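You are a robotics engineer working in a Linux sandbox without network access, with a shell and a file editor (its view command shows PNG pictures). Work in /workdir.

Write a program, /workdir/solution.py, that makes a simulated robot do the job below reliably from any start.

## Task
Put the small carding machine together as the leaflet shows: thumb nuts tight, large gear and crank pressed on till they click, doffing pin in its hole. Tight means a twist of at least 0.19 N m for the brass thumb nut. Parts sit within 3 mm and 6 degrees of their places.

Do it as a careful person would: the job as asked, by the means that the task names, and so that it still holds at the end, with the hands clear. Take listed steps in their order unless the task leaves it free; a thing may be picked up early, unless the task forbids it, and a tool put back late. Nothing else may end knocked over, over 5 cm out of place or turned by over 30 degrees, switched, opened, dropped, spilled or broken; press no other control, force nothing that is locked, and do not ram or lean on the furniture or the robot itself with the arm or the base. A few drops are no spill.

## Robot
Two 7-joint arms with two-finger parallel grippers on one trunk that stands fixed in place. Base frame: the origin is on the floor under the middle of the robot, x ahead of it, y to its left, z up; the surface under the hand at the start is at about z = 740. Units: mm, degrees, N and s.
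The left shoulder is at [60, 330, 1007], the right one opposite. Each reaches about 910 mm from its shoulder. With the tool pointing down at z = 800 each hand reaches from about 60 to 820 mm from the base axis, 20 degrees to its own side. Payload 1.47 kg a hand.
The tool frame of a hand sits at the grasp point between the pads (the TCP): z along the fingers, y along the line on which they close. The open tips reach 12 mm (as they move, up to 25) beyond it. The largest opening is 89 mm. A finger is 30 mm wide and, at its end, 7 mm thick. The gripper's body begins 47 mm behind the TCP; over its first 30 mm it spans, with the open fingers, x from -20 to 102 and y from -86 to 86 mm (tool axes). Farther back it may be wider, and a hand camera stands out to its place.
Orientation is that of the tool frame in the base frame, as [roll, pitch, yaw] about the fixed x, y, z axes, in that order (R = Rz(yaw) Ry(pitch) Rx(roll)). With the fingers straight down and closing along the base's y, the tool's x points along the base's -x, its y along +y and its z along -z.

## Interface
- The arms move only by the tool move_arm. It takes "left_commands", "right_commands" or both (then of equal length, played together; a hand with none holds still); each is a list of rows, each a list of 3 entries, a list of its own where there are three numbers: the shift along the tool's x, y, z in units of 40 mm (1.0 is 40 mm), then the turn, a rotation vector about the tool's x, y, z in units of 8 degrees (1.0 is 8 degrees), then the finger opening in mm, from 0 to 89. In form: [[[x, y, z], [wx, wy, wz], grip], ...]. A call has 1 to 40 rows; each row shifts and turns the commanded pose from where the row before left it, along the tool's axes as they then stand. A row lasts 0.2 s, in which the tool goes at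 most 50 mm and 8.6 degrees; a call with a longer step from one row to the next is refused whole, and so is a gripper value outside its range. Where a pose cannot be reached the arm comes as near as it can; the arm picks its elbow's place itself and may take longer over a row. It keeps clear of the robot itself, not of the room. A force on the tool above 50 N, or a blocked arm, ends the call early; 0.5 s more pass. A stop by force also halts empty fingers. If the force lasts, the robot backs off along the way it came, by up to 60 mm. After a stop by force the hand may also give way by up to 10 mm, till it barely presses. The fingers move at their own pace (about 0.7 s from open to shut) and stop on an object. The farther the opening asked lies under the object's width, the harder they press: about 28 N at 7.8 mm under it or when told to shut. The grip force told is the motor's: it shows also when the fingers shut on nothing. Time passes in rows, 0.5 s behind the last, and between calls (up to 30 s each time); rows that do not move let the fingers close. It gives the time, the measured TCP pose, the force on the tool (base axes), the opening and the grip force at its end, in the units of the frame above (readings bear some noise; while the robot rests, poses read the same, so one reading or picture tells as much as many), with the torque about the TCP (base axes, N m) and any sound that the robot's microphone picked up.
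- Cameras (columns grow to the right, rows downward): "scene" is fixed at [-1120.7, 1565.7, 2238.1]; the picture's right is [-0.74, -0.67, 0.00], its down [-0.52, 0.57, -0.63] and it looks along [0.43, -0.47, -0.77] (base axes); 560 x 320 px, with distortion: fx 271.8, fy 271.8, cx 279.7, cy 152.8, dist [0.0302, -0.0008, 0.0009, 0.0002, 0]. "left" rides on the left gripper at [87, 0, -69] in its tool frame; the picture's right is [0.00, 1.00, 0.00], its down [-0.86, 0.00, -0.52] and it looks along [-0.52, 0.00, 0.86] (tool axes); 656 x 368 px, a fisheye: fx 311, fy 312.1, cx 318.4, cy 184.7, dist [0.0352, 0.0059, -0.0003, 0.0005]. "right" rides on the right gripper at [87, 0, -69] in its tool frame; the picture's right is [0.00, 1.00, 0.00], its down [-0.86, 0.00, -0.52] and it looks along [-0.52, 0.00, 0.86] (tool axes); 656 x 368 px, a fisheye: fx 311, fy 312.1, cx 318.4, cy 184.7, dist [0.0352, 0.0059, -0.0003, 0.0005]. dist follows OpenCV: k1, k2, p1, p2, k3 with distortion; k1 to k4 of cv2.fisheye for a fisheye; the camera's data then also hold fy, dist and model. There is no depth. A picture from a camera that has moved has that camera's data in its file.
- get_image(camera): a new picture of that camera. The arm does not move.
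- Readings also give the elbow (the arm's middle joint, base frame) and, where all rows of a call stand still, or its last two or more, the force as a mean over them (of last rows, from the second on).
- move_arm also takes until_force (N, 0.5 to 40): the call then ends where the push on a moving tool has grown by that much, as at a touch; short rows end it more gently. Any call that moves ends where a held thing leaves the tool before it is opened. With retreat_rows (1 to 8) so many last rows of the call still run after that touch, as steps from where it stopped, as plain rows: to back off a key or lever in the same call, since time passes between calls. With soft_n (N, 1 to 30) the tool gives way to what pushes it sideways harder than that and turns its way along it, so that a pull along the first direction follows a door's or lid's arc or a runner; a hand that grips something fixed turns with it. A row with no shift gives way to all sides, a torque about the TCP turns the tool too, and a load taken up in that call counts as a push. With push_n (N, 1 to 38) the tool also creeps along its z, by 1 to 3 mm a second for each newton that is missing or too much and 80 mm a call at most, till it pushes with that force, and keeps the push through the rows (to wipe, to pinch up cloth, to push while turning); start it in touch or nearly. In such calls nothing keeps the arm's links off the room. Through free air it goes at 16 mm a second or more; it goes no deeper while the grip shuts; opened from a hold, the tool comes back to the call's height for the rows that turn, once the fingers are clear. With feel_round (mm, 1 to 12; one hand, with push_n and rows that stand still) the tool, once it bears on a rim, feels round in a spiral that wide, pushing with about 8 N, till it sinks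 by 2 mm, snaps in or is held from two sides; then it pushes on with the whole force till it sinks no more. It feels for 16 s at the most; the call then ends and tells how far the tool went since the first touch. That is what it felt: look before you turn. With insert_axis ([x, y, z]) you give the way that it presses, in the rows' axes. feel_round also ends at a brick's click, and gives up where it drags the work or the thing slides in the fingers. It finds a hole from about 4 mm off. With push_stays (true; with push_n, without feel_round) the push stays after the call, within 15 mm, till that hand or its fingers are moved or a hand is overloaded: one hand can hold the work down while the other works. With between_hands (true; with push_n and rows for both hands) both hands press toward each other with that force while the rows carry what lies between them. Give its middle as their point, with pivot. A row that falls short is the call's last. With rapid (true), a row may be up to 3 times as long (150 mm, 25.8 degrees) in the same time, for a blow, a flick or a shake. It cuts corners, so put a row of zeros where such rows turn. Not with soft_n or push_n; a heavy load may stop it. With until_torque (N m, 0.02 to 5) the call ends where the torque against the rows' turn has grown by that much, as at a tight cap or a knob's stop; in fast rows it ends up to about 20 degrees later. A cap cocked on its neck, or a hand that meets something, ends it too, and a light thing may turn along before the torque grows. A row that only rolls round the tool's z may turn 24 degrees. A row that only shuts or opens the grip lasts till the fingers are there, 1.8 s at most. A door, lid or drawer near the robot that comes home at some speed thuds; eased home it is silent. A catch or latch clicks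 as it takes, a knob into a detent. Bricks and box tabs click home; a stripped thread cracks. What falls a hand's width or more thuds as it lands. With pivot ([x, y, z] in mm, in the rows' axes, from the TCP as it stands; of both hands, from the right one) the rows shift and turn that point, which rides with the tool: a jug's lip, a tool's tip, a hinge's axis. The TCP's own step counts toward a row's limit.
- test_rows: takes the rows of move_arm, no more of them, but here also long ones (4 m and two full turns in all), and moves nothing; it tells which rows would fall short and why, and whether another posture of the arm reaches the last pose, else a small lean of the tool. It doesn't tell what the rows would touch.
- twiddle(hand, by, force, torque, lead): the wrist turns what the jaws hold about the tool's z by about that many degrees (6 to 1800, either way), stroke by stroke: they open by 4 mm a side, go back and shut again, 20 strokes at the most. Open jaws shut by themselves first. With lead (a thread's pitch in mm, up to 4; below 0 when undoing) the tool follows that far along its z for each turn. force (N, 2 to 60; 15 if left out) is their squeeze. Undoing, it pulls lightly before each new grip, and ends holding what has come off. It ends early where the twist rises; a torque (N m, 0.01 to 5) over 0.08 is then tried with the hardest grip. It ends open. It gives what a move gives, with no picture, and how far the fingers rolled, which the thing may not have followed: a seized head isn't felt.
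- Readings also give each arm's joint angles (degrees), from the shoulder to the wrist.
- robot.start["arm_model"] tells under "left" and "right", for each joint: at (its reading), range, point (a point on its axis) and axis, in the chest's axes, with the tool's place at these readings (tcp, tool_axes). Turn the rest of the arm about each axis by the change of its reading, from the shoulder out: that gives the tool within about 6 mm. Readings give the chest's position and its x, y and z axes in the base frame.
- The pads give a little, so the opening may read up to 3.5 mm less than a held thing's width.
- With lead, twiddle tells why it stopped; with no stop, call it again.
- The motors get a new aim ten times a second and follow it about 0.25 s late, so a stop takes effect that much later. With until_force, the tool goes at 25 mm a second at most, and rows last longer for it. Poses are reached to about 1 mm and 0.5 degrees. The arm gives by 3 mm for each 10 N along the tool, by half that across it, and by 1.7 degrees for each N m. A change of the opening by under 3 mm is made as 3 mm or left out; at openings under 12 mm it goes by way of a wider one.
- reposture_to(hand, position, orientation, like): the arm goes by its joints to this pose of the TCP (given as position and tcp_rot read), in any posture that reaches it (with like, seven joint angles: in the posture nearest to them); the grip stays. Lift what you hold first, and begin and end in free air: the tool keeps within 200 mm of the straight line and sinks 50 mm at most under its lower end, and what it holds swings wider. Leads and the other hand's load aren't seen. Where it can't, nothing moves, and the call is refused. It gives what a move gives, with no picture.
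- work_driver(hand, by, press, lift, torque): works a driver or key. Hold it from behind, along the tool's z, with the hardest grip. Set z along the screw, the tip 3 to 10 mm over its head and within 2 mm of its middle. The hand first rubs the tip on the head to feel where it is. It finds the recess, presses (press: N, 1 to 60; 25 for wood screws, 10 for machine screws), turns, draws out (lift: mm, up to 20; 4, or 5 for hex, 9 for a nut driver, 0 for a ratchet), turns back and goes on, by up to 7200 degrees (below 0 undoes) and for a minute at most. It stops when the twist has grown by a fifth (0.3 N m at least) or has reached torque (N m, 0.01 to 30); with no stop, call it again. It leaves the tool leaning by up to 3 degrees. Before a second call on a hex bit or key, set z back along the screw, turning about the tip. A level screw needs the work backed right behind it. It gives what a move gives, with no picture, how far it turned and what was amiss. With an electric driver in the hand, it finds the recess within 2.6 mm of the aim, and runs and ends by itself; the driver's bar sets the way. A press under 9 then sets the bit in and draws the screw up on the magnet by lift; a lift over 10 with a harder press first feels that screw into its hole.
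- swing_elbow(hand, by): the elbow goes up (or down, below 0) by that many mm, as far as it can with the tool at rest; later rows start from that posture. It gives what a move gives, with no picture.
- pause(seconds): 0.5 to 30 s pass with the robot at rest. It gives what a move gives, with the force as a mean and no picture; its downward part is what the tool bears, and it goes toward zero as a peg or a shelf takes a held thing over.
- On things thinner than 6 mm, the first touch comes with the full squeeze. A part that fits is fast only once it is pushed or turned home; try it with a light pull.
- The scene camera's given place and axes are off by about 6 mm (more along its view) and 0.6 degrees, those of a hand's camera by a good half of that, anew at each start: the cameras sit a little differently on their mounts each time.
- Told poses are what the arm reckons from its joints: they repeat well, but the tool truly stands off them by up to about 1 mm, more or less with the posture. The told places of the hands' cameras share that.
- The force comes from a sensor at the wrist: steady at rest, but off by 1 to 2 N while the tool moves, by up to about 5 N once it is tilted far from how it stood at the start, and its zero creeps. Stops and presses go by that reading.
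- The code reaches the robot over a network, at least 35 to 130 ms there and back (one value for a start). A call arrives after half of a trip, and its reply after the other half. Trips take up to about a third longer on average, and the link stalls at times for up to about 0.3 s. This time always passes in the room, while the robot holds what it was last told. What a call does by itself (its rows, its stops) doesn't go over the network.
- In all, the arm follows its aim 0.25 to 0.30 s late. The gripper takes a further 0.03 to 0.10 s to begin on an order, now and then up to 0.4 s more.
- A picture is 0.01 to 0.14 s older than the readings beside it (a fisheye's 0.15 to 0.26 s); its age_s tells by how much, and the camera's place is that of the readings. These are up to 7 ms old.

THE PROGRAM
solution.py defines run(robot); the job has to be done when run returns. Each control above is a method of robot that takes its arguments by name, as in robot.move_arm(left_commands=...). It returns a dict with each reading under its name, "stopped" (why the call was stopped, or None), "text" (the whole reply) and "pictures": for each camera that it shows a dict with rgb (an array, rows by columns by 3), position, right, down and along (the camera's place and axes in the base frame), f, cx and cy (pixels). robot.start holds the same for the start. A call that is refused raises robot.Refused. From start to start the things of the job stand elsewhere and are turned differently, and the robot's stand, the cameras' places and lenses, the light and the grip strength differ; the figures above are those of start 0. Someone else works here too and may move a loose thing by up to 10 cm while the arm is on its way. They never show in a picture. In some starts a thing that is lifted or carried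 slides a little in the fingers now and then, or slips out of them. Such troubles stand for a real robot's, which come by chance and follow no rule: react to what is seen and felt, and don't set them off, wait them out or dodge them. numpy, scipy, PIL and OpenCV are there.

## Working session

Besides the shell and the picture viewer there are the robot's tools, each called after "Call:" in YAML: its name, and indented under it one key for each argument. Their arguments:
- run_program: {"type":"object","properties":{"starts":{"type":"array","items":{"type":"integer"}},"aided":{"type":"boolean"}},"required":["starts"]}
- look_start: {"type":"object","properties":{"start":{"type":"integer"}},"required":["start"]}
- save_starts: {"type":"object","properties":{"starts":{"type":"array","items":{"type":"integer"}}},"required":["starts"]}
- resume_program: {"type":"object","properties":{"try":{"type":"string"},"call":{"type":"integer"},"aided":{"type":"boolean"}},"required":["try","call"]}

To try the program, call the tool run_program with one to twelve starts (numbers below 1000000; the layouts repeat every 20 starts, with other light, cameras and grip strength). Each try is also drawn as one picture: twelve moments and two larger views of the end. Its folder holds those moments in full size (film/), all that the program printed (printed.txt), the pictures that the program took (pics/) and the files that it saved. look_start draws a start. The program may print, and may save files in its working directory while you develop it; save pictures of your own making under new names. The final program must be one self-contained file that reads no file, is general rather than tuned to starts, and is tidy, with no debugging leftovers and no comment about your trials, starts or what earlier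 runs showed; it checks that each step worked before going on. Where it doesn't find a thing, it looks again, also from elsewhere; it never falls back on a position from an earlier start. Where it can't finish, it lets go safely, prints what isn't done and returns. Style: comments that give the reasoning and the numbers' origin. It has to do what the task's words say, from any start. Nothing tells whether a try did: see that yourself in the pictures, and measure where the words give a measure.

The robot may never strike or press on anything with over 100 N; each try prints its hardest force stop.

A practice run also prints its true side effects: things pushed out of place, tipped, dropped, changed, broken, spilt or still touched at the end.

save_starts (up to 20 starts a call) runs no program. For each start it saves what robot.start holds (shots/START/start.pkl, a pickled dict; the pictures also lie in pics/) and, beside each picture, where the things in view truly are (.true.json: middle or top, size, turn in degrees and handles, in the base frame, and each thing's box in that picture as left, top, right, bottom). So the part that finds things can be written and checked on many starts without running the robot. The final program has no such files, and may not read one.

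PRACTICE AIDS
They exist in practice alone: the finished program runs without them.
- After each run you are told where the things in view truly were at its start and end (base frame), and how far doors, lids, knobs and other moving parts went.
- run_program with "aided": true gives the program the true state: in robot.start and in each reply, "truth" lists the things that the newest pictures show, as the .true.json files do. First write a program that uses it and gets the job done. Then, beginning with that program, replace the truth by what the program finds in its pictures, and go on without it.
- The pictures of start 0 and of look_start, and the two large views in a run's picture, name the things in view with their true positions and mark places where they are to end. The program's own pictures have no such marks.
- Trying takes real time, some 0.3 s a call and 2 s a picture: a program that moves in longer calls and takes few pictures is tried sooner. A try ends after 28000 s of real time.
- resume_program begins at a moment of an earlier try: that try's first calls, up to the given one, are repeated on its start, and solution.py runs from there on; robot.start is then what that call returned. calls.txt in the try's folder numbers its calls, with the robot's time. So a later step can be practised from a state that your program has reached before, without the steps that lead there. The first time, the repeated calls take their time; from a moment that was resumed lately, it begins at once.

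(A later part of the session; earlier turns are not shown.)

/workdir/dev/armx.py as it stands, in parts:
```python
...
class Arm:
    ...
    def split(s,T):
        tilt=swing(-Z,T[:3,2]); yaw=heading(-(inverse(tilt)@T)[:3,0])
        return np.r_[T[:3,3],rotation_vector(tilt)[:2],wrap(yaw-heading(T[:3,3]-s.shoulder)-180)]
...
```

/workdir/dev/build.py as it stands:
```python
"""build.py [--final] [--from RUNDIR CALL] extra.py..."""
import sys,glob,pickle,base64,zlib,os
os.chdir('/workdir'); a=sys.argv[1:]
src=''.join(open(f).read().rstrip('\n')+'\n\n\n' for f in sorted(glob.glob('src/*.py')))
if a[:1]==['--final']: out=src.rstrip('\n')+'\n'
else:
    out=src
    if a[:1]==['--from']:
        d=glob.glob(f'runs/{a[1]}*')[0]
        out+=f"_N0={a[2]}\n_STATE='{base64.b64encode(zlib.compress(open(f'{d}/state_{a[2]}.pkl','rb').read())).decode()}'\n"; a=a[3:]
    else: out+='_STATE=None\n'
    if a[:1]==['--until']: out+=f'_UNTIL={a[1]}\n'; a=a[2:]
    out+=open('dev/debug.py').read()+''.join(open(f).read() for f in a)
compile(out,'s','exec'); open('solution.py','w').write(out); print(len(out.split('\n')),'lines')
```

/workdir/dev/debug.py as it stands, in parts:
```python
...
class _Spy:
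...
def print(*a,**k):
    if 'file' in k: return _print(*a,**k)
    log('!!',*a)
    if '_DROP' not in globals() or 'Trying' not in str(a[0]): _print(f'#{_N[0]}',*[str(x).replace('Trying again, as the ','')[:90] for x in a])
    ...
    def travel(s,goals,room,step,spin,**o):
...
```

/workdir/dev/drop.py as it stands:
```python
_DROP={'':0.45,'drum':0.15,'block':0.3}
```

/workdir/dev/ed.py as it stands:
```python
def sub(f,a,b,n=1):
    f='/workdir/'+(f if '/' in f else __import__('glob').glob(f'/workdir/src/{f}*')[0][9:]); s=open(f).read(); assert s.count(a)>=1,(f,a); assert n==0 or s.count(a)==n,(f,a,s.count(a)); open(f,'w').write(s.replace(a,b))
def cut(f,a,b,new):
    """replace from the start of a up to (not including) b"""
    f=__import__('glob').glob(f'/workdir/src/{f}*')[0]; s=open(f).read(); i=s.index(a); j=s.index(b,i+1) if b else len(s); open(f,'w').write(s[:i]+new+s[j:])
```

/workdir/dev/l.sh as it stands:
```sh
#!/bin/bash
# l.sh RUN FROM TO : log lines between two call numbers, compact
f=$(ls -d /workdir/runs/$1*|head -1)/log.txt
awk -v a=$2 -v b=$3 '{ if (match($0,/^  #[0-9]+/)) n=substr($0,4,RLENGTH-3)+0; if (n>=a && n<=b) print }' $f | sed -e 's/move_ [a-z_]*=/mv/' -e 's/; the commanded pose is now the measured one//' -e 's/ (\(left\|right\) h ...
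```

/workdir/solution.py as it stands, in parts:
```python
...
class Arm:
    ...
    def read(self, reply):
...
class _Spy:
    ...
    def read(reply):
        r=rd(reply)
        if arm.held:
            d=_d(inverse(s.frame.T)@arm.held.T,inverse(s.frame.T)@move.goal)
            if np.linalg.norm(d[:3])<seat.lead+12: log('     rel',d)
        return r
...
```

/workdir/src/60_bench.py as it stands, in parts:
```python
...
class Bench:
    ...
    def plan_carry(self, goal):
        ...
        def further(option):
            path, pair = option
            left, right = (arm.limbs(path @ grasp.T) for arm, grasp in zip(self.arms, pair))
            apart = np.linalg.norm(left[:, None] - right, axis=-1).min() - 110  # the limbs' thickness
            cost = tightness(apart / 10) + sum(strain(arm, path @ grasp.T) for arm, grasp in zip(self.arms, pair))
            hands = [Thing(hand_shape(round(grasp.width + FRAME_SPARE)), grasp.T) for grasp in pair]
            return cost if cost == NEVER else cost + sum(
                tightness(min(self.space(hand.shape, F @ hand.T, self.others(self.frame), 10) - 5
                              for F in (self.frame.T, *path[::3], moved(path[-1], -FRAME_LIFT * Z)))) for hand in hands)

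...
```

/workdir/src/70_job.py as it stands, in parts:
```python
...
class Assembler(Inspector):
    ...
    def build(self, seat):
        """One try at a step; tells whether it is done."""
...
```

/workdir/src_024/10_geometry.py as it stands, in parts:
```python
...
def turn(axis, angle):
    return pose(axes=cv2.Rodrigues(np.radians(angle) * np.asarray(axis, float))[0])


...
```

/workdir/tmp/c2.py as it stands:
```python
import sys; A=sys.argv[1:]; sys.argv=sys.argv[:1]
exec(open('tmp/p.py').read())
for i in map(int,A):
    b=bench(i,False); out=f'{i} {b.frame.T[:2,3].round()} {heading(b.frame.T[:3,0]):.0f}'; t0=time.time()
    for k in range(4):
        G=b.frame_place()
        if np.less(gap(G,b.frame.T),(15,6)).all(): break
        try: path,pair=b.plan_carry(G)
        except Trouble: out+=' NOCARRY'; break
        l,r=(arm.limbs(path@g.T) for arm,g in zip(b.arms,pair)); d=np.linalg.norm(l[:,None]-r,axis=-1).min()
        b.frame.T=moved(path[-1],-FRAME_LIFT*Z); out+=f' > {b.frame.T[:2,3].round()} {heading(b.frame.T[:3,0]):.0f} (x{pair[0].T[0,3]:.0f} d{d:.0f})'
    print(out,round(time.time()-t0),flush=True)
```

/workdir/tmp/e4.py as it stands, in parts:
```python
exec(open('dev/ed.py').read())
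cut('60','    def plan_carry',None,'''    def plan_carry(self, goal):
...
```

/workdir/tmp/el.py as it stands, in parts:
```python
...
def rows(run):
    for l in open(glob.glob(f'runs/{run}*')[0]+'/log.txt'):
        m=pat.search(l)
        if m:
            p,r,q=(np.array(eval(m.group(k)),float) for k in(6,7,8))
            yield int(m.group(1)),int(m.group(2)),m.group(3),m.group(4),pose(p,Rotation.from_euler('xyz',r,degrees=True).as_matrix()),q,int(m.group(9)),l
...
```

```bash
cd /workdir && python3 - <<'E'
exec(open('dev/ed.py').read())
sub('60',".min() - 110  # the limbs' thickness",".min() - 130  # the limbs' thickness")
E
python3 tmp/c2.py 3 6 10 > tmp/o1 & python3 tmp/c2.py 4 18 15; wait; cat tmp/o1; python3 dev/build.py dev/drop.py; python3 -m pyflakes solution.py 2>/dev/null | head
```

```text
4 [ 534. -183.] 7 > [524. -63.] -5 (x-125 d144) 1
18 [ 504. -118.] 140 > [484. -18.] 0 (x115 d147) 6
15 [477. -10.] -178 > [487.  60.] -0 (x-147 d165) 6
3 [434.   3.] -162 NOCARRY 9
6 [495. -62.] -179 > [475. -42.] 37 (x115 d187) > [475.  18.] 5 (x115 d227) 18
10 [507.  -6.] -170 > [497.   4.] -8 (x-147 d178) > [487.  64.] 0 (x-125 d223) 13
2183 lines
```

```bash
cd /workdir && python3 - <<'E'
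exec(open('dev/ed.py').read())
sub('60',".min() - 130  # the limbs' thickness",".min() - 117  # the limbs' thickness")
E
python3 tmp/c2.py 3 6 10 ; python3 dev/build.py dev/drop.py
```

```text
3 [434.   3.] -162 > [444.  63.] 5 (x-125 d128) 6
6 [495. -62.] -179 > [475.  18.] 5 (x-147 d134) 6
10 [507.  -6.] -170 > [497.   4.] -4 (x-147 d166) > [487.  64.] 0 (x-125 d223) 13
2183 lines
```

Call:
run_program:
  starts: [112,113,114,115,116,117,118,119,121,125,126,130]

```text
start 112: the program ran to its end; ended at 1143 s after 607 calls; force stops 0; side effects: none; picture: runs/025_start112/film.png
truly, at the start (base frame, mm): carder frame middle [576.0, -98.0, 792.0], turned 18.0 degrees; bronze bearing block middle [552.0, 220.0, 757.0], turned -90.0 degrees; bronze bearing block middle [510.0, 130.0, 757.0], turned 162.0 degrees; bronze bearing block middle [497.0, 220.0, 757.0], turned -90.0 degrees; bronze bearing block middle [452.0, 115.0, 757.0], turned -90.0 degrees; white feed pan middle [691.0, 144.0, 767.0], turned -90.0 degrees; small toothed roller middle [667.0, -398.0, 767.0], turned -91.0 degrees; large toothed drum middle [658.0, -523.0, 800.0], turned -91.0 degrees; dark cap rail middle [612.0, 319.0, 759.0], turned 0.0 degrees; black brush post middle [572.0, 180.0, 795.0], turned -90.0 degrees; dark cap rail middle [612.0, 275.0, 759.0], turned 0.0 degrees; black brush post middle [572.0, 144.0, 795.0], turned -90.0 degrees; small orange gear middle [523.0, -546.0, 755.0], turned -91.0 degrees; small packing brush middle [669.0, 229.0, 760.0], turned -90.0 degrees; red doffing pin middle [574.0, 106.0, 805.0], turned -90.0 degrees; brass thumb nut middle [432.0, 359.0, 752.0], turned 164.0 degrees
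truly, at the end (base frame, mm): carder frame middle [547.0, -18.0, 792.0], turned 0.0 degrees; bronze bearing block middle [607.0, -80.0, 813.0], turned -180.0 degrees; bronze bearing block middle [528.0, 43.0, 813.0], turned -180.0 degrees; bronze bearing block middle [607.0, 43.0, 813.0], turned 0.0 degrees; bronze bearing block middle [528.0, -80.0, 813.0], turned 0.0 degrees; white feed pan middle [449.0, -19.0, 811.0], turned 0.0 degrees; small toothed roller middle [667.0, -398.0, 768.0], turned -91.0 degrees; large toothed drum middle [514.0, -516.0, 827.0], turned 86.0 degrees; dark cap rail middle [612.0, 319.0, 759.0], turned 0.0 degrees; black brush post middle [572.0, 180.0, 795.0], turned -90.0 degrees; dark cap rail middle [612.0, 275.0, 759.0], turned 0.0 degrees; black brush post middle [572.0, 144.0, 795.0], turned -90.0 degrees; small packing brush middle [669.0, 229.0, 760.0], turned -90.0 degrees; red doffing pin middle [574.0, 106.0, 805.0], turned -90.0 degrees; brass thumb nut middle [432.0, 359.0, 752.0], turned 164.0 degrees; brass thumb nut middle [444.0, 267.0, 755.0], turned -90.0 degrees
#607 STOPPED at step 6 no drum was found

start 113: the program ran to its end; ended at 617 s after 320 calls; force stops 0; side effects: none; picture: runs/025_start113/film.png
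truly, at the start (base frame, mm): carder frame middle [543.0, 13.0, 792.0], turned 1.0 degrees; bronze bearing block middle [502.0, 270.0, 757.0], turned -90.0 degrees; bronze bearing block middle [457.0, 210.0, 757.0], turned -90.0 degrees; bronze bearing block middle [447.0, 270.0, 757.0], turned -90.0 degrees; bronze bearing block middle [427.0, 165.0, 757.0], turned 165.0 degrees; white feed pan middle [641.0, 194.0, 767.0], turned -90.0 degrees; small toothed roller middle [610.0, -355.0, 767.0], turned -90.0 degrees; large toothed drum middle [604.0, -480.0, 800.0], turned -90.0 degrees; dark cap rail middle [562.0, 369.0, 759.0], turned 0.0 degrees; black brush post middle [522.0, 230.0, 795.0], turned -90.0 degrees; dark cap rail middle [562.0, 325.0, 759.0], turned 0.0 degrees; black brush post middle [522.0, 194.0, 795.0], turned -90.0 degrees; small orange gear middle [469.0, -506.0, 755.0], turned -90.0 degrees; small packing brush middle [619.0, 279.0, 760.0], turned -90.0 degrees; red doffing pin middle [524.0, 156.0, 805.0], turned -90.0 degrees; brass thumb nut middle [460.0, 406.0, 751.0], turned -76.0 degrees
truly, at the end (base frame, mm): carder frame middle [512.0, 15.0, 792.0], turned 1.0 degrees; bronze bearing block middle [573.0, -45.0, 813.0], turned -179.0 degrees; bronze bearing block middle [571.0, 77.0, 813.0], turned -1.0 degrees; bronze bearing block middle [393.0, 38.0, 759.0], turned -98.0 degrees; bronze bearing block middle [494.0, -46.0, 813.0], turned 1.0 degrees; white feed pan middle [641.0, 194.0, 767.0], turned -90.0 degrees; small toothed roller middle [610.0, -355.0, 767.0], turned -90.0 degrees; large toothed drum middle [604.0, -480.0, 800.0], turned -90.0 degrees; dark cap rail middle [562.0, 369.0, 759.0], turned 0.0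 degrees; black brush post middle [522.0, 230.0, 795.0], turned -90.0 degrees; dark cap rail middle [562.0, 325.0, 759.0], turned 0.0 degrees; black brush post middle [522.0, 194.0, 795.0], turned -90.0 degrees; small orange gear middle [469.0, -506.0, 755.0], turned -90.0 degrees; small packing brush middle [619.0, 279.0, 760.0], turned -90.0 degrees; red doffing pin middle [524.0, 156.0, 805.0], turned -90.0 degrees; brass thumb nut middle [460.0, 406.0, 751.0], turned -76.0 degrees
#320 STOPPED at step 4 no way was found to grip the block

start 114: the program ran to its end; ended at 579 s after 316 calls; force stops 0; side effects: mini bearing3 is still touched; picture: runs/025_start114/film.png
truly, at the start (base frame, mm): carder frame middle [495.0, -57.0, 792.0], turned -19.0 degrees; bronze bearing block middle [342.0, 422.0, 757.0], turned 12.0 degrees; bronze bearing block middle [424.0, 263.0, 757.0], turned -9.0 degrees; bronze bearing block middle [397.0, 320.0, 757.0], turned -90.0 degrees; bronze bearing block middle [362.0, 261.0, 757.0], turned -139.0 degrees; white feed pan middle [591.0, 244.0, 767.0], turned -90.0 degrees; small toothed roller middle [558.0, -286.0, 767.0], turned -81.0 degrees; large toothed drum middle [569.0, -411.0, 800.0], turned -81.0 degrees; dark cap rail middle [512.0, 419.0, 759.0], turned 0.0 degrees; black brush post middle [472.0, 280.0, 795.0], turned -90.0 degrees; dark cap rail middle [512.0, 375.0, 759.0], turned 0.0 degrees; black brush post middle [472.0, 244.0, 795.0], turned -90.0 degrees; small orange gear middle [425.0, -420.0, 755.0], turned -38.0 degrees; small packing brush middle [569.0, 329.0, 760.0], turned -90.0 degrees; red doffing pin middle [474.0, 206.0, 805.0], turned -90.0 degrees;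 brass thumb nut middle [301.0, 270.0, 751.0], turned -64.0 degrees
truly, at the end (base frame, mm): carder frame middle [483.0, 64.0, 792.0], turned 0.0 degrees; bronze bearing block middle [464.0, 3.0, 813.0], turned 0.0 degrees; bronze bearing block middle [543.0, 2.0, 813.0], turned 0.0 degrees; bronze bearing block middle [544.0, 124.0, 813.0], turned 179.0 degrees; bronze bearing block middle [462.0, 165.0, 789.0], turned -48.0 degrees; white feed pan middle [591.0, 244.0, 767.0], turned -90.0 degrees; small toothed roller middle [558.0, -286.0, 767.0], turned -81.0 degrees; large toothed drum middle [569.0, -411.0, 800.0], turned -81.0 degrees; dark cap rail middle [512.0, 419.0, 759.0], turned 0.0 degrees; black brush post middle [472.0, 280.0, 795.0], turned -90.0 degrees; dark cap rail middle [512.0, 375.0, 759.0], turned 0.0 degrees; black brush post middle [472.0, 244.0, 795.0], turned -90.0 degrees; small orange gear middle [425.0, -420.0, 755.0], turned -38.0 degrees; small packing brush middle [569.0, 329.0, 760.0], turned -90.0 degrees; red doffing pin middle [474.0, 206.0, 805.0], turned -90.0 degrees; brass thumb nut middle [301.0, 270.0, 751.0], turned -64.0 degrees
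#316 STOPPED at step 4 no way for the left arm

start 115: the program ran to its end; ended at 3061 s after 1286 calls; force stops 0; side effects: none; picture: runs/025_start115/film.png
truly, at the start (base frame, mm): carder frame middle [478.0, -12.0, 792.0], turned -178.0 degrees; bronze bearing block middle [452.0, 370.0, 757.0], turned -90.0 degrees; bronze bearing block middle [407.0, 310.0, 757.0], turned -90.0 degrees; bronze bearing block middle [397.0, 370.0, 757.0], turned -90.0 degrees; bronze bearing block middle [352.0, 265.0, 757.0], turned -90.0 degrees; white feed pan middle [591.0, 294.0, 767.0], turned -90.0 degrees; small toothed roller middle [549.0, -208.0, 767.0], turned -96.0 degrees; large toothed drum middle [529.0, -331.0, 800.0], turned -96.0 degrees; dark cap rail middle [512.0, 469.0, 759.0], turned 0.0 degrees; black brush post middle [472.0, 330.0, 795.0], turned -90.0 degrees; dark cap rail middle [512.0, 425.0, 759.0], turned 0.0 degrees; black brush post middle [472.0, 294.0, 795.0], turned -90.0 degrees; small orange gear middle [393.0, -343.0, 755.0], turned -96.0 degrees; small packing brush middle [569.0, 379.0, 760.0], turned -90.0 degrees; red doffing pin middle [474.0, 256.0, 805.0], turned -90.0 degrees; brass thumb nut middle [344.0, 467.0, 755.0], turned -90.0 degrees
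truly, at the end (base frame, mm): carder frame middle [489.0, 69.0, 792.0], turned 1.0 degrees; bronze bearing block middle [469.0, 130.0, 813.0], turned -180.0 degrees; white feed pan middle [391.0, 67.0, 811.0], turned 1.0 degrees; small toothed roller middle [470.0, 61.0, 818.0], turned 0.0 degrees; large toothed drum middle [549.0, 55.0, 818.0], turned 1.0 degrees; dark cap rail middle [508.0, 131.0, 830.0], turned 1.0 degrees; black brush post middle [504.0, 280.0, 753.0], turned -173.0 degrees; dark cap rail middle [510.0, 8.0, 830.0], turned 1.0 degrees; black brush post middle [441.0, 8.0, 843.0], turned -90.0 degrees; small orange gear middle [550.0, -14.0, 818.0], turned -179.0 degrees; small packing brush middle [549.0, 70.0, 885.0], turned -179.0 degrees; red doffing pin middle [330.0, 212.0, 747.0], turned 51.0 degrees; brass thumb nut middle [391.0, 6.0, 845.0], turned 147.0 degrees; brass thumb nut middle [628.0, 132.0, 845.0], turned -157.0 degrees; brass thumb nut middle [389.0, 128.0, 845.0], turned 33.0 degrees; brass thumb nut middle [629.0, 10.0, 845.0], turned -137.0 degrees
#901 SKIPPED step 17 no way was found to grip the post
#925 SKIPPED step 18 no way was found to grip the post
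#1281 SKIPPED step 20 no way was found to grip the pin
#1281 done 21

start 116: the program ran to its end; ended at 700 s after 328 calls; force stops 0; side effects: none; picture: runs/025_start116/film.png
truly, at the start (base frame, mm): carder frame middle [590.0, -104.0, 792.0], turned -120.0 degrees; bronze bearing block middle [565.0, 235.0, 757.0], turned -89.0 degrees; bronze bearing block middle [528.0, 150.0, 757.0], turned 84.0 degrees; bronze bearing block middle [510.0, 234.0, 757.0], turned -89.0 degrees; bronze bearing block middle [467.0, 128.0, 757.0], turned -89.0 degrees; white feed pan middle [705.0, 161.0, 767.0], turned -89.0 degrees; small toothed roller middle [685.0, -390.0, 767.0], turned -85.0 degrees; large toothed drum middle [688.0, -515.0, 800.0], turned -85.0 degrees; dark cap rail middle [624.0, 334.0, 759.0], turned 1.0 degrees; black brush post middle [586.0, 195.0, 795.0], turned -89.0 degrees; dark cap rail middle [625.0, 290.0, 759.0], turned 1.0 degrees; black brush post middle [586.0, 159.0, 795.0], turned -89.0 degrees; small orange gear middle [543.0, -517.0, 755.0], turned -114.0 degrees; small packing brush middle [682.0, 245.0, 760.0], turned -89.0 degrees; red doffing pin middle [589.0, 121.0, 805.0], turned -89.0 degrees; brass thumb nut middle [462.0, 344.0, 755.0], turned 96.0 degrees
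truly, at the end (base frame, mm): carder frame middle [560.0, -23.0, 792.0], turned 0.0 degrees; bronze bearing block middle [429.0, 393.0, 752.0], turned -90.0 degrees; bronze bearing block middle [518.0, 147.0, 757.0], turned 74.0 degrees; bronze bearing block middle [620.0, -85.0, 813.0], turned 0.0 degrees; bronze bearing block middle [621.0, 37.0, 813.0], turned 180.0 degrees; white feed pan middle [705.0, 161.0, 767.0], turned -89.0 degrees; small toothed roller middle [685.0, -390.0, 767.0], turned -85.0 degrees; large toothed drum middle [688.0, -515.0, 800.0], turned -85.0 degrees; dark cap rail middle [624.0, 334.0, 759.0], turned 1.0 degrees; black brush post middle [586.0, 195.0, 795.0], turned -89.0 degrees; dark cap rail middle [625.0, 290.0, 759.0], turned 1.0 degrees; black brush post middle [586.0, 159.0, 795.0], turned -89.0 degrees; small orange gear middle [543.0, -517.0, 755.0], turned -114.0 degrees; small packing brush middle [682.0, 245.0, 760.0], turned -89.0 degrees; red doffing pin middle [591.0, 125.0, 805.0], turned -88.0 degrees; brass thumb nut middle [462.0, 344.0, 755.0], turned 96.0 degrees
#328 STOPPED at step 3 it was tried too often

start 117: the program ran to its end; ended at 775 s after 479 calls; force stops 0; side effects: none; picture: runs/025_start117/film.png
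truly, at the start (base frame, mm): carder frame middle [514.0, 83.0, 792.0], turned 10.0 degrees; bronze bearing block middle [452.0, 420.0, 757.0], turned -90.0 degrees; bronze bearing block middle [407.0, 332.0, 757.0], turned -165.0 degrees; bronze bearing block middle [397.0, 420.0, 757.0], turned -90.0 degrees; bronze bearing block middle [352.0, 315.0, 757.0], turned -90.0 degrees; white feed pan middle [591.0, 344.0, 767.0], turned -90.0 degrees; small toothed roller middle [596.0, -185.0, 767.0], turned -92.0 degrees; large toothed drum middle [584.0, -310.0, 800.0], turned -92.0 degrees; dark cap rail middle [561.0, 553.0, 757.0], turned 14.0 degrees; black brush post middle [472.0, 380.0, 795.0], turned -90.0 degrees; dark cap rail middle [512.0, 475.0, 759.0], turned 0.0 degrees; black brush post middle [472.0, 344.0, 795.0], turned -90.0 degrees; small orange gear middle [448.0, -330.0, 755.0], turned -92.0 degrees; small packing brush middle [569.0, 429.0, 760.0], turned -90.0 degrees; red doffing pin middle [474.0, 306.0, 805.0], turned -90.0 degrees; brass thumb nut middle [344.0, 517.0, 755.0], turned -90.0 degrees
truly, at the end (base frame, mm): carder frame middle [514.0, 83.0, 792.0], turned 10.0 degrees; bronze bearing block middle [583.0, 33.0, 813.0], turned -170.0 degrees; bronze bearing block middle [563.0, 153.0, 813.0], turned -170.0 degrees; bronze bearing block middle [505.0, 19.0, 813.0], turned 9.0 degrees; bronze bearing block middle [485.0, 139.0, 813.0], turned -170.0 degrees; white feed pan middle [418.0, 66.0, 816.0], turned 10.0 degrees; small toothed roller middle [596.0, -185.0, 767.0], turned -92.0 degrees; large toothed drum middle [584.0, -310.0, 800.0], turned -92.0 degrees; dark cap rail middle [561.0, 553.0, 757.0], turned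 14.0 degrees; black brush post middle [472.0, 380.0, 795.0], turned -90.0 degrees; dark cap rail middle [512.0, 475.0, 759.0], turned 0.0 degrees; black brush post middle [472.0, 344.0, 795.0], turned -90.0 degrees; small orange gear middle [448.0, -330.0, 755.0], turned -92.0 degrees; small packing brush middle [569.0, 429.0, 760.0], turned -90.0 degrees; red doffing pin middle [474.0, 306.0, 805.0], turned -90.0 degrees; brass thumb nut middle [344.0, 517.0, 755.0], turned -90.0 degrees
#479 STOPPED at step 5 no way was found to grip the pan

start 118: the program ran to its end; ended at 2473 s after 965 calls; force stops 0; side effects: none; picture: runs/025_start118/film.png
truly, at the start (base frame, mm): carder frame middle [504.0, -118.0, 792.0], turned 140.0 degrees; bronze bearing block middle [460.0, 234.0, 757.0], turned -8.0 degrees; bronze bearing block middle [415.0, 165.0, 757.0], turned -89.0 degrees; bronze bearing block middle [404.0, 225.0, 757.0], turned -89.0 degrees; bronze bearing block middle [361.0, 119.0, 757.0], turned -89.0 degrees; white feed pan middle [599.0, 153.0, 767.0], turned -89.0 degrees; small toothed roller middle [550.0, -379.0, 767.0], turned -85.0 degrees; large toothed drum middle [552.0, -504.0, 800.0], turned -85.0 degrees; dark cap rail middle [516.0, 327.0, 759.0], turned 1.0 degrees; black brush post middle [479.0, 187.0, 795.0], turned -89.0 degrees; dark cap rail middle [517.0, 283.0, 759.0], turned 1.0 degrees; black brush post middle [480.0, 151.0, 795.0], turned -89.0 degrees; small orange gear middle [420.0, -539.0, 755.0], turned -85.0 degrees; small packing brush middle [575.0, 238.0, 760.0], turned -89.0 degrees; red doffing pin middle [483.0, 113.0, 805.0], turned -89.0 degrees; brass thumb nut middle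 [348.0, 321.0, 755.0], turned -89.0 degrees
truly, at the end (base frame, mm): carder frame middle [483.0, -13.0, 792.0], turned 1.0 degrees; bronze bearing block middle [465.0, -74.0, 813.0], turned 1.0 degrees; bronze bearing block middle [464.0, 48.0, 813.0], turned -179.0 degrees; bronze bearing block middle [544.0, -73.0, 813.0], turned -179.0 degrees; white feed pan middle [386.0, -14.0, 811.0], turned 1.0 degrees; small toothed roller middle [464.0, -20.0, 818.0], turned 1.0 degrees; large toothed drum middle [544.0, -27.0, 818.0], turned 1.0 degrees; dark cap rail middle [504.0, 48.0, 830.0], turned 1.0 degrees; black brush post middle [543.0, 48.0, 861.0], turned -87.0 degrees; dark cap rail middle [504.0, -73.0, 830.0], turned 1.0 degrees; black brush post middle [543.0, -73.0, 861.0], turned -77.0 degrees; small orange gear middle [545.0, -96.0, 818.0], turned 1.0 degrees; small packing brush middle [544.0, -12.0, 887.0], turned -180.0 degrees; red doffing pin middle [340.0, 47.0, 828.0], turned 17.0 degrees; brass thumb nut middle [385.0, -75.0, 845.0], turned 8.0 degrees; brass thumb nut middle [384.0, 47.0, 845.0], turned 67.0 degrees
#964 done 21

start 119: the program ran to its end; ended at 204 s after 95 calls; force stops 0; side effects: none; picture: runs/025_start119/film.png
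truly, at the start (base frame, mm): carder frame middle [461.0, 130.0, 792.0], turned -161.0 degrees; bronze bearing block middle [391.0, 441.0, 757.0], turned -84.0 degrees; bronze bearing block middle [352.0, 377.0, 757.0], turned -84.0 degrees; bronze bearing block middle [336.0, 436.0, 757.0], turned -84.0 degrees; bronze bearing block middle [302.0, 327.0, 757.0], turned -84.0 degrees; white feed pan middle [537.0, 379.0, 767.0], turned -84.0 degrees; small toothed roller middle [530.0, -186.0, 767.0], turned -101.0 degrees; large toothed drum middle [499.0, -308.0, 800.0], turned -101.0 degrees; dark cap rail middle [441.0, 546.0, 759.0], turned 6.0 degrees; black brush post middle [415.0, 403.0, 795.0], turned -84.0 degrees; dark cap rail middle [445.0, 502.0, 759.0], turned 6.0 degrees; black brush post middle [418.0, 368.0, 795.0], turned -84.0 degrees; small orange gear middle [362.0, -307.0, 755.0], turned -101.0 degrees; small packing brush middle [506.0, 462.0, 760.0], turned -84.0 degrees; red doffing pin middle [424.0, 330.0, 805.0], turned -85.0 degrees; brass thumb nut middle [382.0, 336.0, 755.0], turned 13.0 degrees
truly, at the end (base frame, mm): carder frame middle [462.0, 131.0, 792.0], turned -19.0 degrees; bronze bearing block middle [391.0, 441.0, 757.0], turned -84.0 degrees; bronze bearing block middle [352.0, 377.0, 757.0], turned -84.0 degrees; bronze bearing block middle [336.0, 436.0, 757.0], turned -84.0 degrees; bronze bearing block middle [302.0, 327.0, 757.0], turned -84.0 degrees; white feed pan middle [537.0, 379.0, 767.0], turned -84.0 degrees; small toothed roller middle [530.0, -186.0, 767.0], turned -101.0 degrees; large toothed drum middle [499.0, -308.0, 800.0], turned -101.0 degrees; dark cap rail middle [441.0, 546.0, 759.0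], turned 6.0 degrees; dark cap rail middle [445.0, 502.0, 759.0], turned 6.0 degrees; black brush post middle [418.0, 368.0, 795.0], turned -84.0 degrees; small orange gear middle [362.0, -307.0, 755.0], turned -101.0 degrees; small packing brush middle [506.0, 462.0, 760.0], turned -84.0 degrees; red doffing pin middle [424.0, 330.0, 805.0], turned -85.0 degrees; brass thumb nut middle [382.0, 336.0, 755.0], turned 13.0 degrees; brass thumb nut middle [289.0, 378.0, 755.0], turned -84.0 degrees
#95 STOPPED at step 0 the right arm did not get through: stopped in row 2 (right hand): the arm was blocked (for

start 121: the program ran to its end; ended at 661 s after 392 calls; force stops 0; side effects: none; picture: runs/025_start121/film.png
truly, at the start (base frame, mm): carder frame middle [516.0, 101.0, 792.0], turned 49.0 degrees; bronze bearing block middle [502.0, 420.0, 757.0], turned -90.0 degrees; bronze bearing block middle [465.0, 337.0, 757.0], turned -144.0 degrees; bronze bearing block middle [447.0, 420.0, 757.0], turned -90.0 degrees; bronze bearing block middle [402.0, 315.0, 757.0], turned -90.0 degrees; white feed pan middle [641.0, 344.0, 767.0], turned -90.0 degrees; small toothed roller middle [618.0, -210.0, 767.0], turned -96.0 degrees; large toothed drum middle [598.0, -333.0, 800.0], turned -96.0 degrees; dark cap rail middle [562.0, 519.0, 759.0], turned 0.0 degrees; black brush post middle [522.0, 380.0, 795.0], turned -90.0 degrees; dark cap rail middle [562.0, 475.0, 759.0], turned 0.0 degrees; black brush post middle [522.0, 344.0, 795.0], turned -90.0 degrees; small orange gear middle [473.0, -302.0, 755.0], turned 178.0 degrees; small packing brush middle [619.0, 429.0, 760.0], turned -90.0 degrees; red doffing pin middle [524.0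, 306.0, 805.0], turned -90.0 degrees; brass thumb nut middle [403.0, 558.0, 751.0], turned -174.0 degrees
truly, at the end (base frame, mm): carder frame middle [532.0, 149.0, 792.0], turned 2.0 degrees; bronze bearing block middle [595.0, 91.0, 813.0], turned -177.0 degrees; bronze bearing block middle [511.0, 209.0, 813.0], turned -178.0 degrees; bronze bearing block middle [589.0, 213.0, 813.0], turned -178.0 degrees; bronze bearing block middle [516.0, 87.0, 813.0], turned -178.0 degrees; white feed pan middle [434.0, 146.0, 811.0], turned 2.0 degrees; small toothed roller middle [537.0, 32.0, 786.0], turned -47.0 degrees; large toothed drum middle [593.0, 137.0, 818.0], turned 3.0 degrees; dark cap rail middle [562.0, 519.0, 759.0], turned 0.0 degrees; black brush post middle [522.0, 380.0, 795.0], turned -90.0 degrees; dark cap rail middle [562.0, 475.0, 759.0], turned 0.0 degrees; black brush post middle [522.0, 344.0, 795.0], turned -90.0 degrees; small orange gear middle [473.0, -302.0, 755.0], turned 178.0 degrees; small packing brush middle [619.0, 429.0, 760.0], turned -90.0 degrees; red doffing pin middle [524.0, 306.0, 805.0], turned -90.0 degrees; brass thumb nut middle [403.0, 558.0, 751.0], turned -174.0 degrees
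#392 STOPPED at step 7 the right arm did not get through: stopped in row 2 (right hand): the arm was blocked (for

start 125: the program ran to its end; ended at 193 s after 94 calls; force stops 0; side effects: none; picture: runs/025_start125/film.png
truly, at the start (base frame, mm): carder frame middle [527.0, 85.0, 792.0], turned -89.0 degrees; bronze bearing block middle [407.0, 312.0, 757.0], turned 23.0 degrees; bronze bearing block middle [407.0, 360.0, 757.0], turned -90.0 degrees; bronze bearing block middle [397.0, 420.0, 757.0], turned -90.0 degrees; bronze bearing block middle [355.0, 357.0, 757.0], turned 9.0 degrees; white feed pan middle [591.0, 344.0, 767.0], turned -90.0 degrees; small toothed roller middle [558.0, -180.0, 767.0], turned -79.0 degrees; large toothed drum middle [574.0, -304.0, 800.0], turned -79.0 degrees; dark cap rail middle [524.0, 528.0, 759.0], turned -6.0 degrees; black brush post middle [472.0, 380.0, 795.0], turned -90.0 degrees; dark cap rail middle [512.0, 475.0, 759.0], turned 0.0 degrees; black brush post middle [472.0, 344.0, 795.0], turned -90.0 degrees; small orange gear middle [447.0, -354.0, 755.0], turned -79.0 degrees; small packing brush middle [569.0, 429.0, 760.0], turned -90.0 degrees; red doffing pin middle [474.0, 306.0, 805.0], turned -90.0 degrees; brass thumb nut middle [437.0, 418.0, 755.0], turned 87.0 degrees
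truly, at the end (base frame, mm): carder frame middle [528.0, 136.0, 792.0], turned -5.0 degrees; bronze bearing block middle [407.0, 312.0, 757.0], turned 23.0 degrees; bronze bearing block middle [407.0, 360.0, 757.0], turned -90.0 degrees; bronze bearing block middle [397.0, 420.0, 757.0], turned -90.0 degrees; bronze bearing block middle [355.0, 357.0, 757.0], turned 9.0 degrees; white feed pan middle [591.0, 344.0, 767.0], turned -90.0 degrees; small toothed roller middle [558.0, -180.0, 767.0], turned -79.0 degrees; large toothed drum middle [574.0, -304.0, 800.0], turned -79.0 degrees; dark cap rail middle [524.0, 528.0, 759.0], turned -6.0 degrees; black brush post middle [472.0, 380.0, 795.0], turned -90.0 degrees; dark cap rail middle [512.0, 475.0, 759.0], turned 0.0 degrees; black brush post middle [472.0, 344.0, 795.0], turned -90.0 degrees; small orange gear middle [447.0, -354.0, 755.0], turned -79.0 degrees; small packing brush middle [569.0, 429.0, 760.0], turned -90.0 degrees; red doffing pin middle [474.0, 306.0, 805.0], turned -90.0 degrees; brass thumb nut middle [437.0, 418.0, 755.0], turned 87.0 degrees
#94 STOPPED at step 0 the right arm did not get through: stopped in row 2 (right hand): the arm was blocked (for

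start 126: the program ran to its end; ended at 704 s after 365 calls; force stops 0; side effects: none; picture: runs/025_start126/film.png
truly, at the start (base frame, mm): carder frame middle [495.0, -63.0, 792.0], turned -179.0 degrees; bronze bearing block middle [453.0, 284.0, 757.0], turned -91.0 degrees; bronze bearing block middle [434.0, 201.0, 757.0], turned 78.0 degrees; bronze bearing block middle [402.0, 258.0, 757.0], turned -50.0 degrees; bronze bearing block middle [351.0, 181.0, 757.0], turned -91.0 degrees; white feed pan middle [591.0, 205.0, 767.0], turned -91.0 degrees; small toothed roller middle [581.0, -335.0, 767.0], turned -107.0 degrees; large toothed drum middle [538.0, -453.0, 800.0], turned -107.0 degrees; dark cap rail middle [584.0, 376.0, 758.0], turned 179.0 degrees; black brush post middle [472.0, 243.0, 795.0], turned -91.0 degrees; dark cap rail middle [515.0, 337.0, 759.0], turned -1.0 degrees; black brush post middle [472.0, 207.0, 795.0], turned -91.0 degrees; small orange gear middle [384.0, -450.0, 755.0], turned 89.0 degrees; small packing brush middle [570.0, 290.0, 760.0], turned -91.0 degrees; red doffing pin middle [473.0, 169.0, 805.0], turned -91.0 degrees; brass thumb nut middle [347.0, 383.0, 755.0], turned -91.0 degrees
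truly, at the end (base frame, mm): 
#365 STOPPED at step 3 it was tried too often

start 130: the program ran to its end; ended at 856 s after 462 calls; force stops 0; side effects: mini licker is still touched; picture: runs/025_start130/film.png
truly, at the start (base frame, mm): carder frame middle [506.0, -7.0, 792.0], turned -170.0 degrees; bronze bearing block middle [452.0, 370.0, 757.0], turned -90.0 degrees; bronze bearing block middle [407.0, 310.0, 757.0], turned -90.0 degrees; bronze bearing block middle [397.0, 370.0, 757.0], turned -90.0 degrees; bronze bearing block middle [352.0, 265.0, 757.0], turned -90.0 degrees; white feed pan middle [591.0, 294.0, 767.0], turned -90.0 degrees; small toothed roller middle [577.0, -257.0, 767.0], turned -95.0 degrees; large toothed drum middle [559.0, -381.0, 800.0], turned -95.0 degrees; dark cap rail middle [534.0, 457.0, 759.0], turned 20.0 degrees; black brush post middle [472.0, 330.0, 795.0], turned -90.0 degrees; dark cap rail middle [280.0, 268.0, 746.0], turned 91.0 degrees; black brush post middle [472.0, 294.0, 795.0], turned -90.0 degrees; small orange gear middle [416.0, -349.0, 755.0], turned 87.0 degrees; small packing brush middle [569.0, 379.0, 760.0], turned -90.0 degrees; red doffing pin middle [474.0, 256.0, 805.0], turned -90.0 degrees; brass thumb nut middle [324.0, 509.0, 751.0], turned 42.0 degrees
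truly, at the end (base frame, mm): carder frame middle [504.0, 104.0, 792.0], turned -6.0 degrees; bronze bearing block middle [558.0, 37.0, 813.0], turned 175.0 degrees; bronze bearing block middle [491.0, 166.0, 813.0], turned 174.0 degrees; bronze bearing block middle [570.0, 158.0, 813.0], turned 174.0 degrees; bronze bearing block middle [480.0, 45.0, 813.0], turned -6.0 degrees; white feed pan middle [407.0, 113.0, 811.0], turned -6.0 degrees; small toothed roller middle [409.0, 3.0, 778.0], turned 97.0 degrees; large toothed drum middle [563.0, 82.0, 818.0], turned -5.0 degrees; dark cap rail middle [534.0, 457.0, 759.0], turned 20.0 degrees; black brush post middle [472.0, 330.0, 795.0], turned -90.0 degrees; dark cap rail middle [280.0, 268.0, 746.0], turned 91.0 degrees; black brush post middle [472.0, 294.0, 795.0], turned -90.0 degrees; small packing brush middle [569.0, 379.0, 760.0], turned -90.0 degrees; red doffing pin middle [474.0, 256.0, 805.0], turned -90.0 degrees; brass thumb nut middle [324.0, 509.0, 751.0], turned 42.0 degrees; brass thumb nut middle [344.0, 317.0, 755.0], turned -90.0 degrees
#462 STOPPED at step 7 no way for the right arm
```

```bash
cd /workdir && for r in 119 125 121; do echo "--- $r"; grep -E "^(!!|==)" runs/025_start$r/log.txt | cut -c1-210 | tail -8; done; W=200 dev/l.sh 025_start125 76 94 1 | sed -e 's/ M \[[^]]*\]//' | grep -v image
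```

```text
--- 119
== STEP 0 frame call 66 real 269 cpu 37
!! Trying again,as the right arm did not get through: stopped in row 14 (right hand): the arm was blocked (forearm on something outside); the commanded pose is now the measured one.
!! Trying again,as the right arm did not get through: stopped in row 2 (right hand): the arm was blocked; the commanded pose is now the measured one.
!! Trying again,as the right arm did not get through: stopped in row 2 (right hand): the arm was blocked (forearm on something outside); the commanded pose is now the measured one.
!! Trying again,as the right arm did not get through: stopped in row 2 (right hand): the arm was blocked (forearm on something outside); the commanded pose is now the measured one.
!! STOPPED at step 0 the right arm did not get through: stopped in row 2 (right hand): the arm was blocked (forearm on something outside); the commanded pose is now the measured one
--- 125
== STEP 0 frame call 65 real 218 cpu 25
!! Trying again,as the right arm did not get through: stopped in row 12 (right hand): the arm was blocked (forearm on something outside); the commanded pose is now the measured one.
!! Trying again,as the right arm did not get through: stopped in row 2 (right hand): the arm was blocked (forearm on something outside); the commanded pose is now the measured one.
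!! Trying again,as the right arm did not get through: stopped in row 2 (right hand): the arm was blocked (forearm on something outside); the commanded pose is now the measured one.
!! STOPPED at step 0 the right arm did not get through: stopped in row 2 (right hand): the arm was blocked (forearm on something outside); the commanded pose is now the measured one
--- 121
== STEP 6 drum call 330 real 772 cpu 63
== STEP 7 roller call 368 real 847 cpu 68
!! Trying again,as the right arm did not get through: stopped in row 15 (right hand): the held thing left the tool; the commanded pose is now the measured one.
!! Trying again,as the right arm did not get through: stopped in row 12 (right hand): the arm was blocked (forearm on something outside); the commanded pose is now the measured one.
!! Trying again,as the right arm did not get through: stopped in row 2 (right hand): the arm was blocked (forearm on something outside); the commanded pose is now the measured one.
!! Trying again,as the right arm did not get through: stopped in row 2 (right hand): the arm was blocked (forearm on something outside); the commanded pose is now the measured one.
!! Trying again,as the right arm did not get through: stopped in row 2 (right hand): the arm was blocked; the commanded pose is now the measured one.
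!! STOPPED at step 7 the right arm did not get through: stopped in row 2 (right hand): the arm was blocked (forearm on something outside); the commanded pose is now the measured one
  #77 t153 l mv5 [588,156,856] [-179.8,-0.3,-89.5] F [0,0,0.1] w 35.6 0.1 q [-4,25,25,105,-13,52,-63] ely 319
  #78 t155 l mv7 until_f=5 [587.4,155.5,833.4] [179.8,0.2,-89] F [0.1,-0.2,0.1] w 35.6 0 q [-3,27,24,106,-14,50,-61] ely 317
  #79 t156 l mv2 [587,155.5,833.4] [179.7,0.2,-89.1] F [-0.9,-0.3,-0.1] w 18.1 27.5 q [-3,27,24,106,-14,50,-61] ely 317
  #80 t158 r mv5 [468.7,-11.2,856] [-179.9,-0.1,-89.4] F [0.1,0.7,0.4] w 35.6 0.1 q [-114,-19,150,115,12,49,119] ely -213
  #81 t160 r mv7 until_f=5 [467.9,-9.8,834] [-179.8,-0.1,-88.8] F [0,0.6,0.3] w 35.6 0 q [-114,-22,150,116,14,46,117] ely -203
  #82 t162 r mv2 [467.4,-9.9,834.1] [-179.9,-0.1,-89.1] F [-2.8,0,1.9] w 18.1 28.4 q [-114,-22,150,116,14,46,117] ely -203
  #83 t164 l mv8 right_c=8 until_f=25 [587.7,155.5,857.1] [179.7,0.3,-89] F [-1.3,-1.2,-10] w 18.1 27.8 q [-3,25,24,105,-13,53,-62] ely 318
        r [468.5,-10.6,857.6] [-180,-0.1,-89] F [1.5,1.5,-8] w 18.1 q [-114,-19,150,114,12,50,118] ely -214
  #84 t173 l mv27 right_c=27 until_f=18 [461.9,203,857.3] [179.8,0.3,-4.5] F [-1.2,2.7,-10.3] w 18.1 28 q [1,0,17,136,0,44,13] ely 314
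        r [616.1,68.2,857.5] [-179.9,0.4,-4.5] F [1.7,-2.6,-7] w 18.1 q [-129,-54,151,59,25,73,29] ely -141
  #85 t176 l mv10 right_c=10 until_f=18 [463.8,202.9,833.8] [179.5,0.5,-4.6] F [-2.9,4.5,-6.4] w 18.1 27.5 q [1,4,17,137,-1,40,13] ely 314
        r [617.2,67.8,834.5] [-179.8,0.2,-4.6] F [2.9,-2.3,-5.5] w 18.1 q [-129,-56,151,60,26,70,29] ely -137
  #86 t177 l mv2 [463.7,201.1,833] [179.5,-0.1,-4.6] F [0,0.3,0] w 23.5 0.1 q [1,4,17,137,-1,39,14] ely 314
  #87 t179 l mv5 [463.5,201.1,877.6] [179.5,-0.1,-4.6] F [-0.1,-0.1,-0.1] w 23.5 0.1 q [1,-2,17,135,1,47,12] ely 314
  #88 t181 r mv2 [617.2,67.8,834.9] [-179.7,0,-4.6] F [0.3,0.5,0.1] w 23.5 0 q [-128,-55,150,61,26,69,29] ely -137
  #89 t183 r mv5 [615.7,68.4,878.2] [-179.7,0,-4.7] F [0.2,0.4,0.2] w 23.5 0 q [-128,-54,149,57,26,75,29] ely -141
  #90 t184 r mv2 [617.7,67.6,879.4] [-179.7,0.1,-4.7] F [0,0.5,-0.1] w 23.5 0 q [-129,-54,149,56,26,76,29] ely -142
  #91 t187 r mv16 [410.7,-220.1,1117.8] [-179.7,-0.5,-1.3] F [0.1,0.6,0.1] w 23.5 0 q [-115,28,145,113,-15,90,34] ely -431 the right forearm leant on something,up to 32 N STOP 12: the
!! Trying again,as the right arm did not get through: stopped in row 12: the arm was blocked (forearm on something outside).
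  #92 t190 r mv2 [405,-222.5,1118.7] [178.8,-0.5,-0.6] F [0.1,0.4,0] w 23.5 0.2 q [-120,26,149,113,-14,90,32] ely -421 the right forearm leant on something,up to 84 N hardest pres
!! Trying again,as the right arm did not get through: stopped in row 2: the arm was blocked (forearm on something outside).
  #93 t192 r mv2 [396.2,-235.2,1129.9] [178.7,-0.6,-0.5] F [0.4,0.2,0] w 23.5 0 q [-125,28,153,113,-14,92,30] ely -422 the right forearm leant on something,up to 33 N hardest press
!! Trying again,as the right arm did not get through: stopped in row 2: the arm was blocked (forearm on something outside).
  #94 t193 r mv2 [388,-245.9,1139.5] [178.3,-0.7,-0.3] F [0.3,0.7,0] w 23.5 0.1 q [-125,30,153,112,-15,95,30] ely -429 the right forearm leant on something,up to 27 N hardest press
!! STOPPED at step 0 the right arm did not get through: stopped in row 2: the arm was blocked (forearm on something outside)
```

```bash
cd /workdir && W=170 dev/l.sh 025_start125 60 76 1 | sed -e 's/ M \[[^]]*\]//' -e 's/ F \[[^]]*\] w [^q]*/ /'| grep -E "#.* r "; cat > tmp/fl.py <<'E'
exec(open('tmp/el.py').read().split("if __name__")[0])
for run in sys.argv[1:]:
    last={}
    for n,t,s,name,T,q,ey,l in rows(run):
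        if s in last and abs(q[2])>85 and abs(last[s][1][2])<=85: print(run[-3:],n,s,name,last[s][0][:3,3].round(),last[s][1].astype(int),'>',T[:3,3].round(),q.astype(int))
        last[s]=T,q
E
python3 tmp/fl.py $(ls runs | grep -E "^02[45]"); grep -h "hardest press" runs/025*/log.txt | sed -e 's/.*ely//' | cut -c1-250 | head
```

```text
  #61 t98 r mv7 [502.7,-217,950] [-179.9,0,52.7] q [-10,-1,24,121,1,60,-39] ely -316
  #62 t100 r mv6 [470.5,-186.6,949.5] [-180,0,89.8] q [-6,-6,24,126,3,60,-73] ely -310
  #64 t102 r mv8 [430.6,-237.8,950.8] [179.9,-0.2,140.1] q [-6,-17,19,136,6,60,-131] ely -310
  #66 t130 r mv9 [364.9,-308.2,1099.9] [-180,-0.1,69.9] q [-22,-35,18,125,10,89,-77] ely -268
  #67 t133 r mv10 [300.3,-379.2,1249.9] [-180,0,-0.1] q [-45,-34,16,97,10,116,-27] ely -232
  #72 t146 r mv17 [418.3,-118.5,996.8] [179.9,0.1,-63] q [-63,-56,66,120,50,91,53] ely -101
  #73 t148 r mv8 [467.9,-10.7,894.3] [-179.8,0,-89.2] q [-76,-65,86,107,65,86,86] ely -61
  #74 t150 r swing by=150 [468,-11.9,894.4] [-179.8,-0.1,-89.4] q [-112,-16,148,112,10,54,120] ely -228
  #75 t151 r pause seconds=0.5 [467.7,-11.5,894.3] [-179.9,-0.1,-89.4] q [-112,-16,148,112,10,54,120] ely -228
106 87 l move_ [ 300.  380. 1251.] [-22 -32   5  97   3 115 -16] > [ 402. -125.  893.] [-80 -37 122  98  34  65  32]
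112 69 l move_ [ 301.  380. 1250.] [-66 -39  24  96  17 119 -39] > [647. -10. 893.] [-121  -67  108   55   62   90   26]
112 73 r move_ [ 300. -379. 1251.] [-77 -42  27  95  21 122 -44] > [ 528. -177.  892.] [-90 -55  90 114  57  77 -39]
113 63 l move_ [ 300.  380. 1250.] [-48 -35  17  96  11 117 -28] > [470.  71. 896.] [-76 -34  98 118  39  63   6]
113 68 r move_ [ 300. -380. 1250.] [-60 -37  22  96  15 118 -35] > [638. -45. 892.] [-117  -56  117   72   49   80    2]
114 65 l move_ [ 300.  380. 1251.] [-34 -33  11  97   6 116 -22] > [397.  41. 892.] [-53 -16  91 129  20  53   7]
114 69 r move_ [ 299. -379. 1250.] [-47 -35  17  97  11 116 -28] > [ 585. -152.  895.] [-112  -34  120  101   33   64   16]
114 90 l move_ [362. 124. 879.] [-30 -27  63 144  30  53  11] > [485.  64. 951.] [-78 -28  99 110  30  68  63]
115 101 r move_ [ 300. -381. 1250.] [-51 -35  18  97  12 117 -31] > [ 536. -100.  908.] [-91 -44 100 106  46  72  30]
115 1112 l swing [488.  69. 950.] [-79 -60  81 107  59  90  45] > [488.  69. 950.] [-87 -16 112 111  17  64  72]
115 1235 l swing [489.  70. 949.] [-80 -61  81 107  59  90  45] > [489.  70. 950.] [-115   -8  144  111    5   62   81]
116 74 r move_ [ 301. -380. 1250.] [-81 -43  28  95  22 123 -47] > [ 586. -233.  895.] [-109  -41  105  106   44   68  -78]
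117 71 l move_ [ 300.  381. 1249.] [-38 -33  13  97   8 116 -24] > [515.  83. 951.] [-85 -34 100 106  35  71  60]
119 73 r move_ [ 310. -181. 1077.] [-29 -51  36 129  28  95  29] > [321.  83. 844.] [-51 -60  93 117  64  75  87]
121 70 l move_ [ 301.  379. 1250.] [-53 -36  20  96  13 117 -31] > [547. 226. 894.] [-99 -37 100 115  41  65  32]
125 73 r move_ [ 418. -118.  997.] [-63 -56  66 120  50  91  53] > [468. -11. 894.] [-76 -65  86 107  65  86  86]
126 78 r move_ [347. -65. 845.] [-42 -33  84 140  43  52 100] > [346. -65. 807.] [-51 -32  95 142  47  46  98]
126 181 l move_ [447.  31. 951.] [-31  14  73 114 -15  63  12] > [447.  31. 950.] [-37  33  88 112 -36  71 -74]
130 74 r swing [361. -32. 844.] [-54 -70  83 130  70  82  77] > [361. -32. 844.] [-52 -28  94 134  38  50  97]
130 360 r move_ [ 270. -130.  857.] [ 10 -41  83 167 -36  43  47] > [ 270. -129.  819.] [ -4 -41  98 165 -36  38  54]
 -422 the right forearm leant on something,up to 72 N hardest press of base,trunk or arm so far: 71 N STOP 2 (right hand): the arm was blocked; the commanded pose is now the measured one
 -432 the right forearm leant on something,up to 37 N hardest press of base,trunk or arm so far: 71 N STOP 2 (right hand): the arm was blocked (forearm on something outside); the commanded pose is now the measured one
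 -421 the right forearm leant on something,up to 88 N hardest press of base,trunk or arm so far: 87 N STOP 2 (right hand): the arm was blocked (forearm on something outside); the commanded pose is now the measured one
 -431 the right forearm leant on something,up to 24 N hardest press of base,trunk or arm so far: 87 N STOP 2 (right hand): the arm was blocked (forearm on something outside); the commanded pose is now the measured one
 -422 the right forearm leant on something,up to 74 N hardest press of base,trunk or arm so far: 70 N STOP 2 (right hand): the arm was blocked (forearm on something outside); the commanded pose is now the measured one
 -429 the right forearm leant on something,up to 29 N hardest press of base,trunk or arm so far: 70 N STOP 2 (right hand): the arm was blocked (forearm on something outside); the commanded pose is now the measured one
 -421 the right forearm leant on something,up to 70 N hardest press of base,trunk or arm so far: 70 N STOP 2 (right hand): the arm was blocked; the commanded pose is now the measured one
 -427 the right forearm leant on something,up to 29 N hardest press of base,trunk or arm so far: 70 N STOP 2 (right hand): the arm was blocked (forearm on something outside); the commanded pose is now the measured one
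 -421 the right forearm leant on something,up to 84 N hardest press of base,trunk or arm so far: 83 N STOP 2 (right hand): the arm was blocked (forearm on something outside); the commanded pose is now the measured one
 -422 the right forearm leant on something,up to 33 N hardest press of base,trunk or arm so far: 83 N STOP 2 (right hand): the arm was blocked (forearm on something outside); the commanded pose is now the measured one
```

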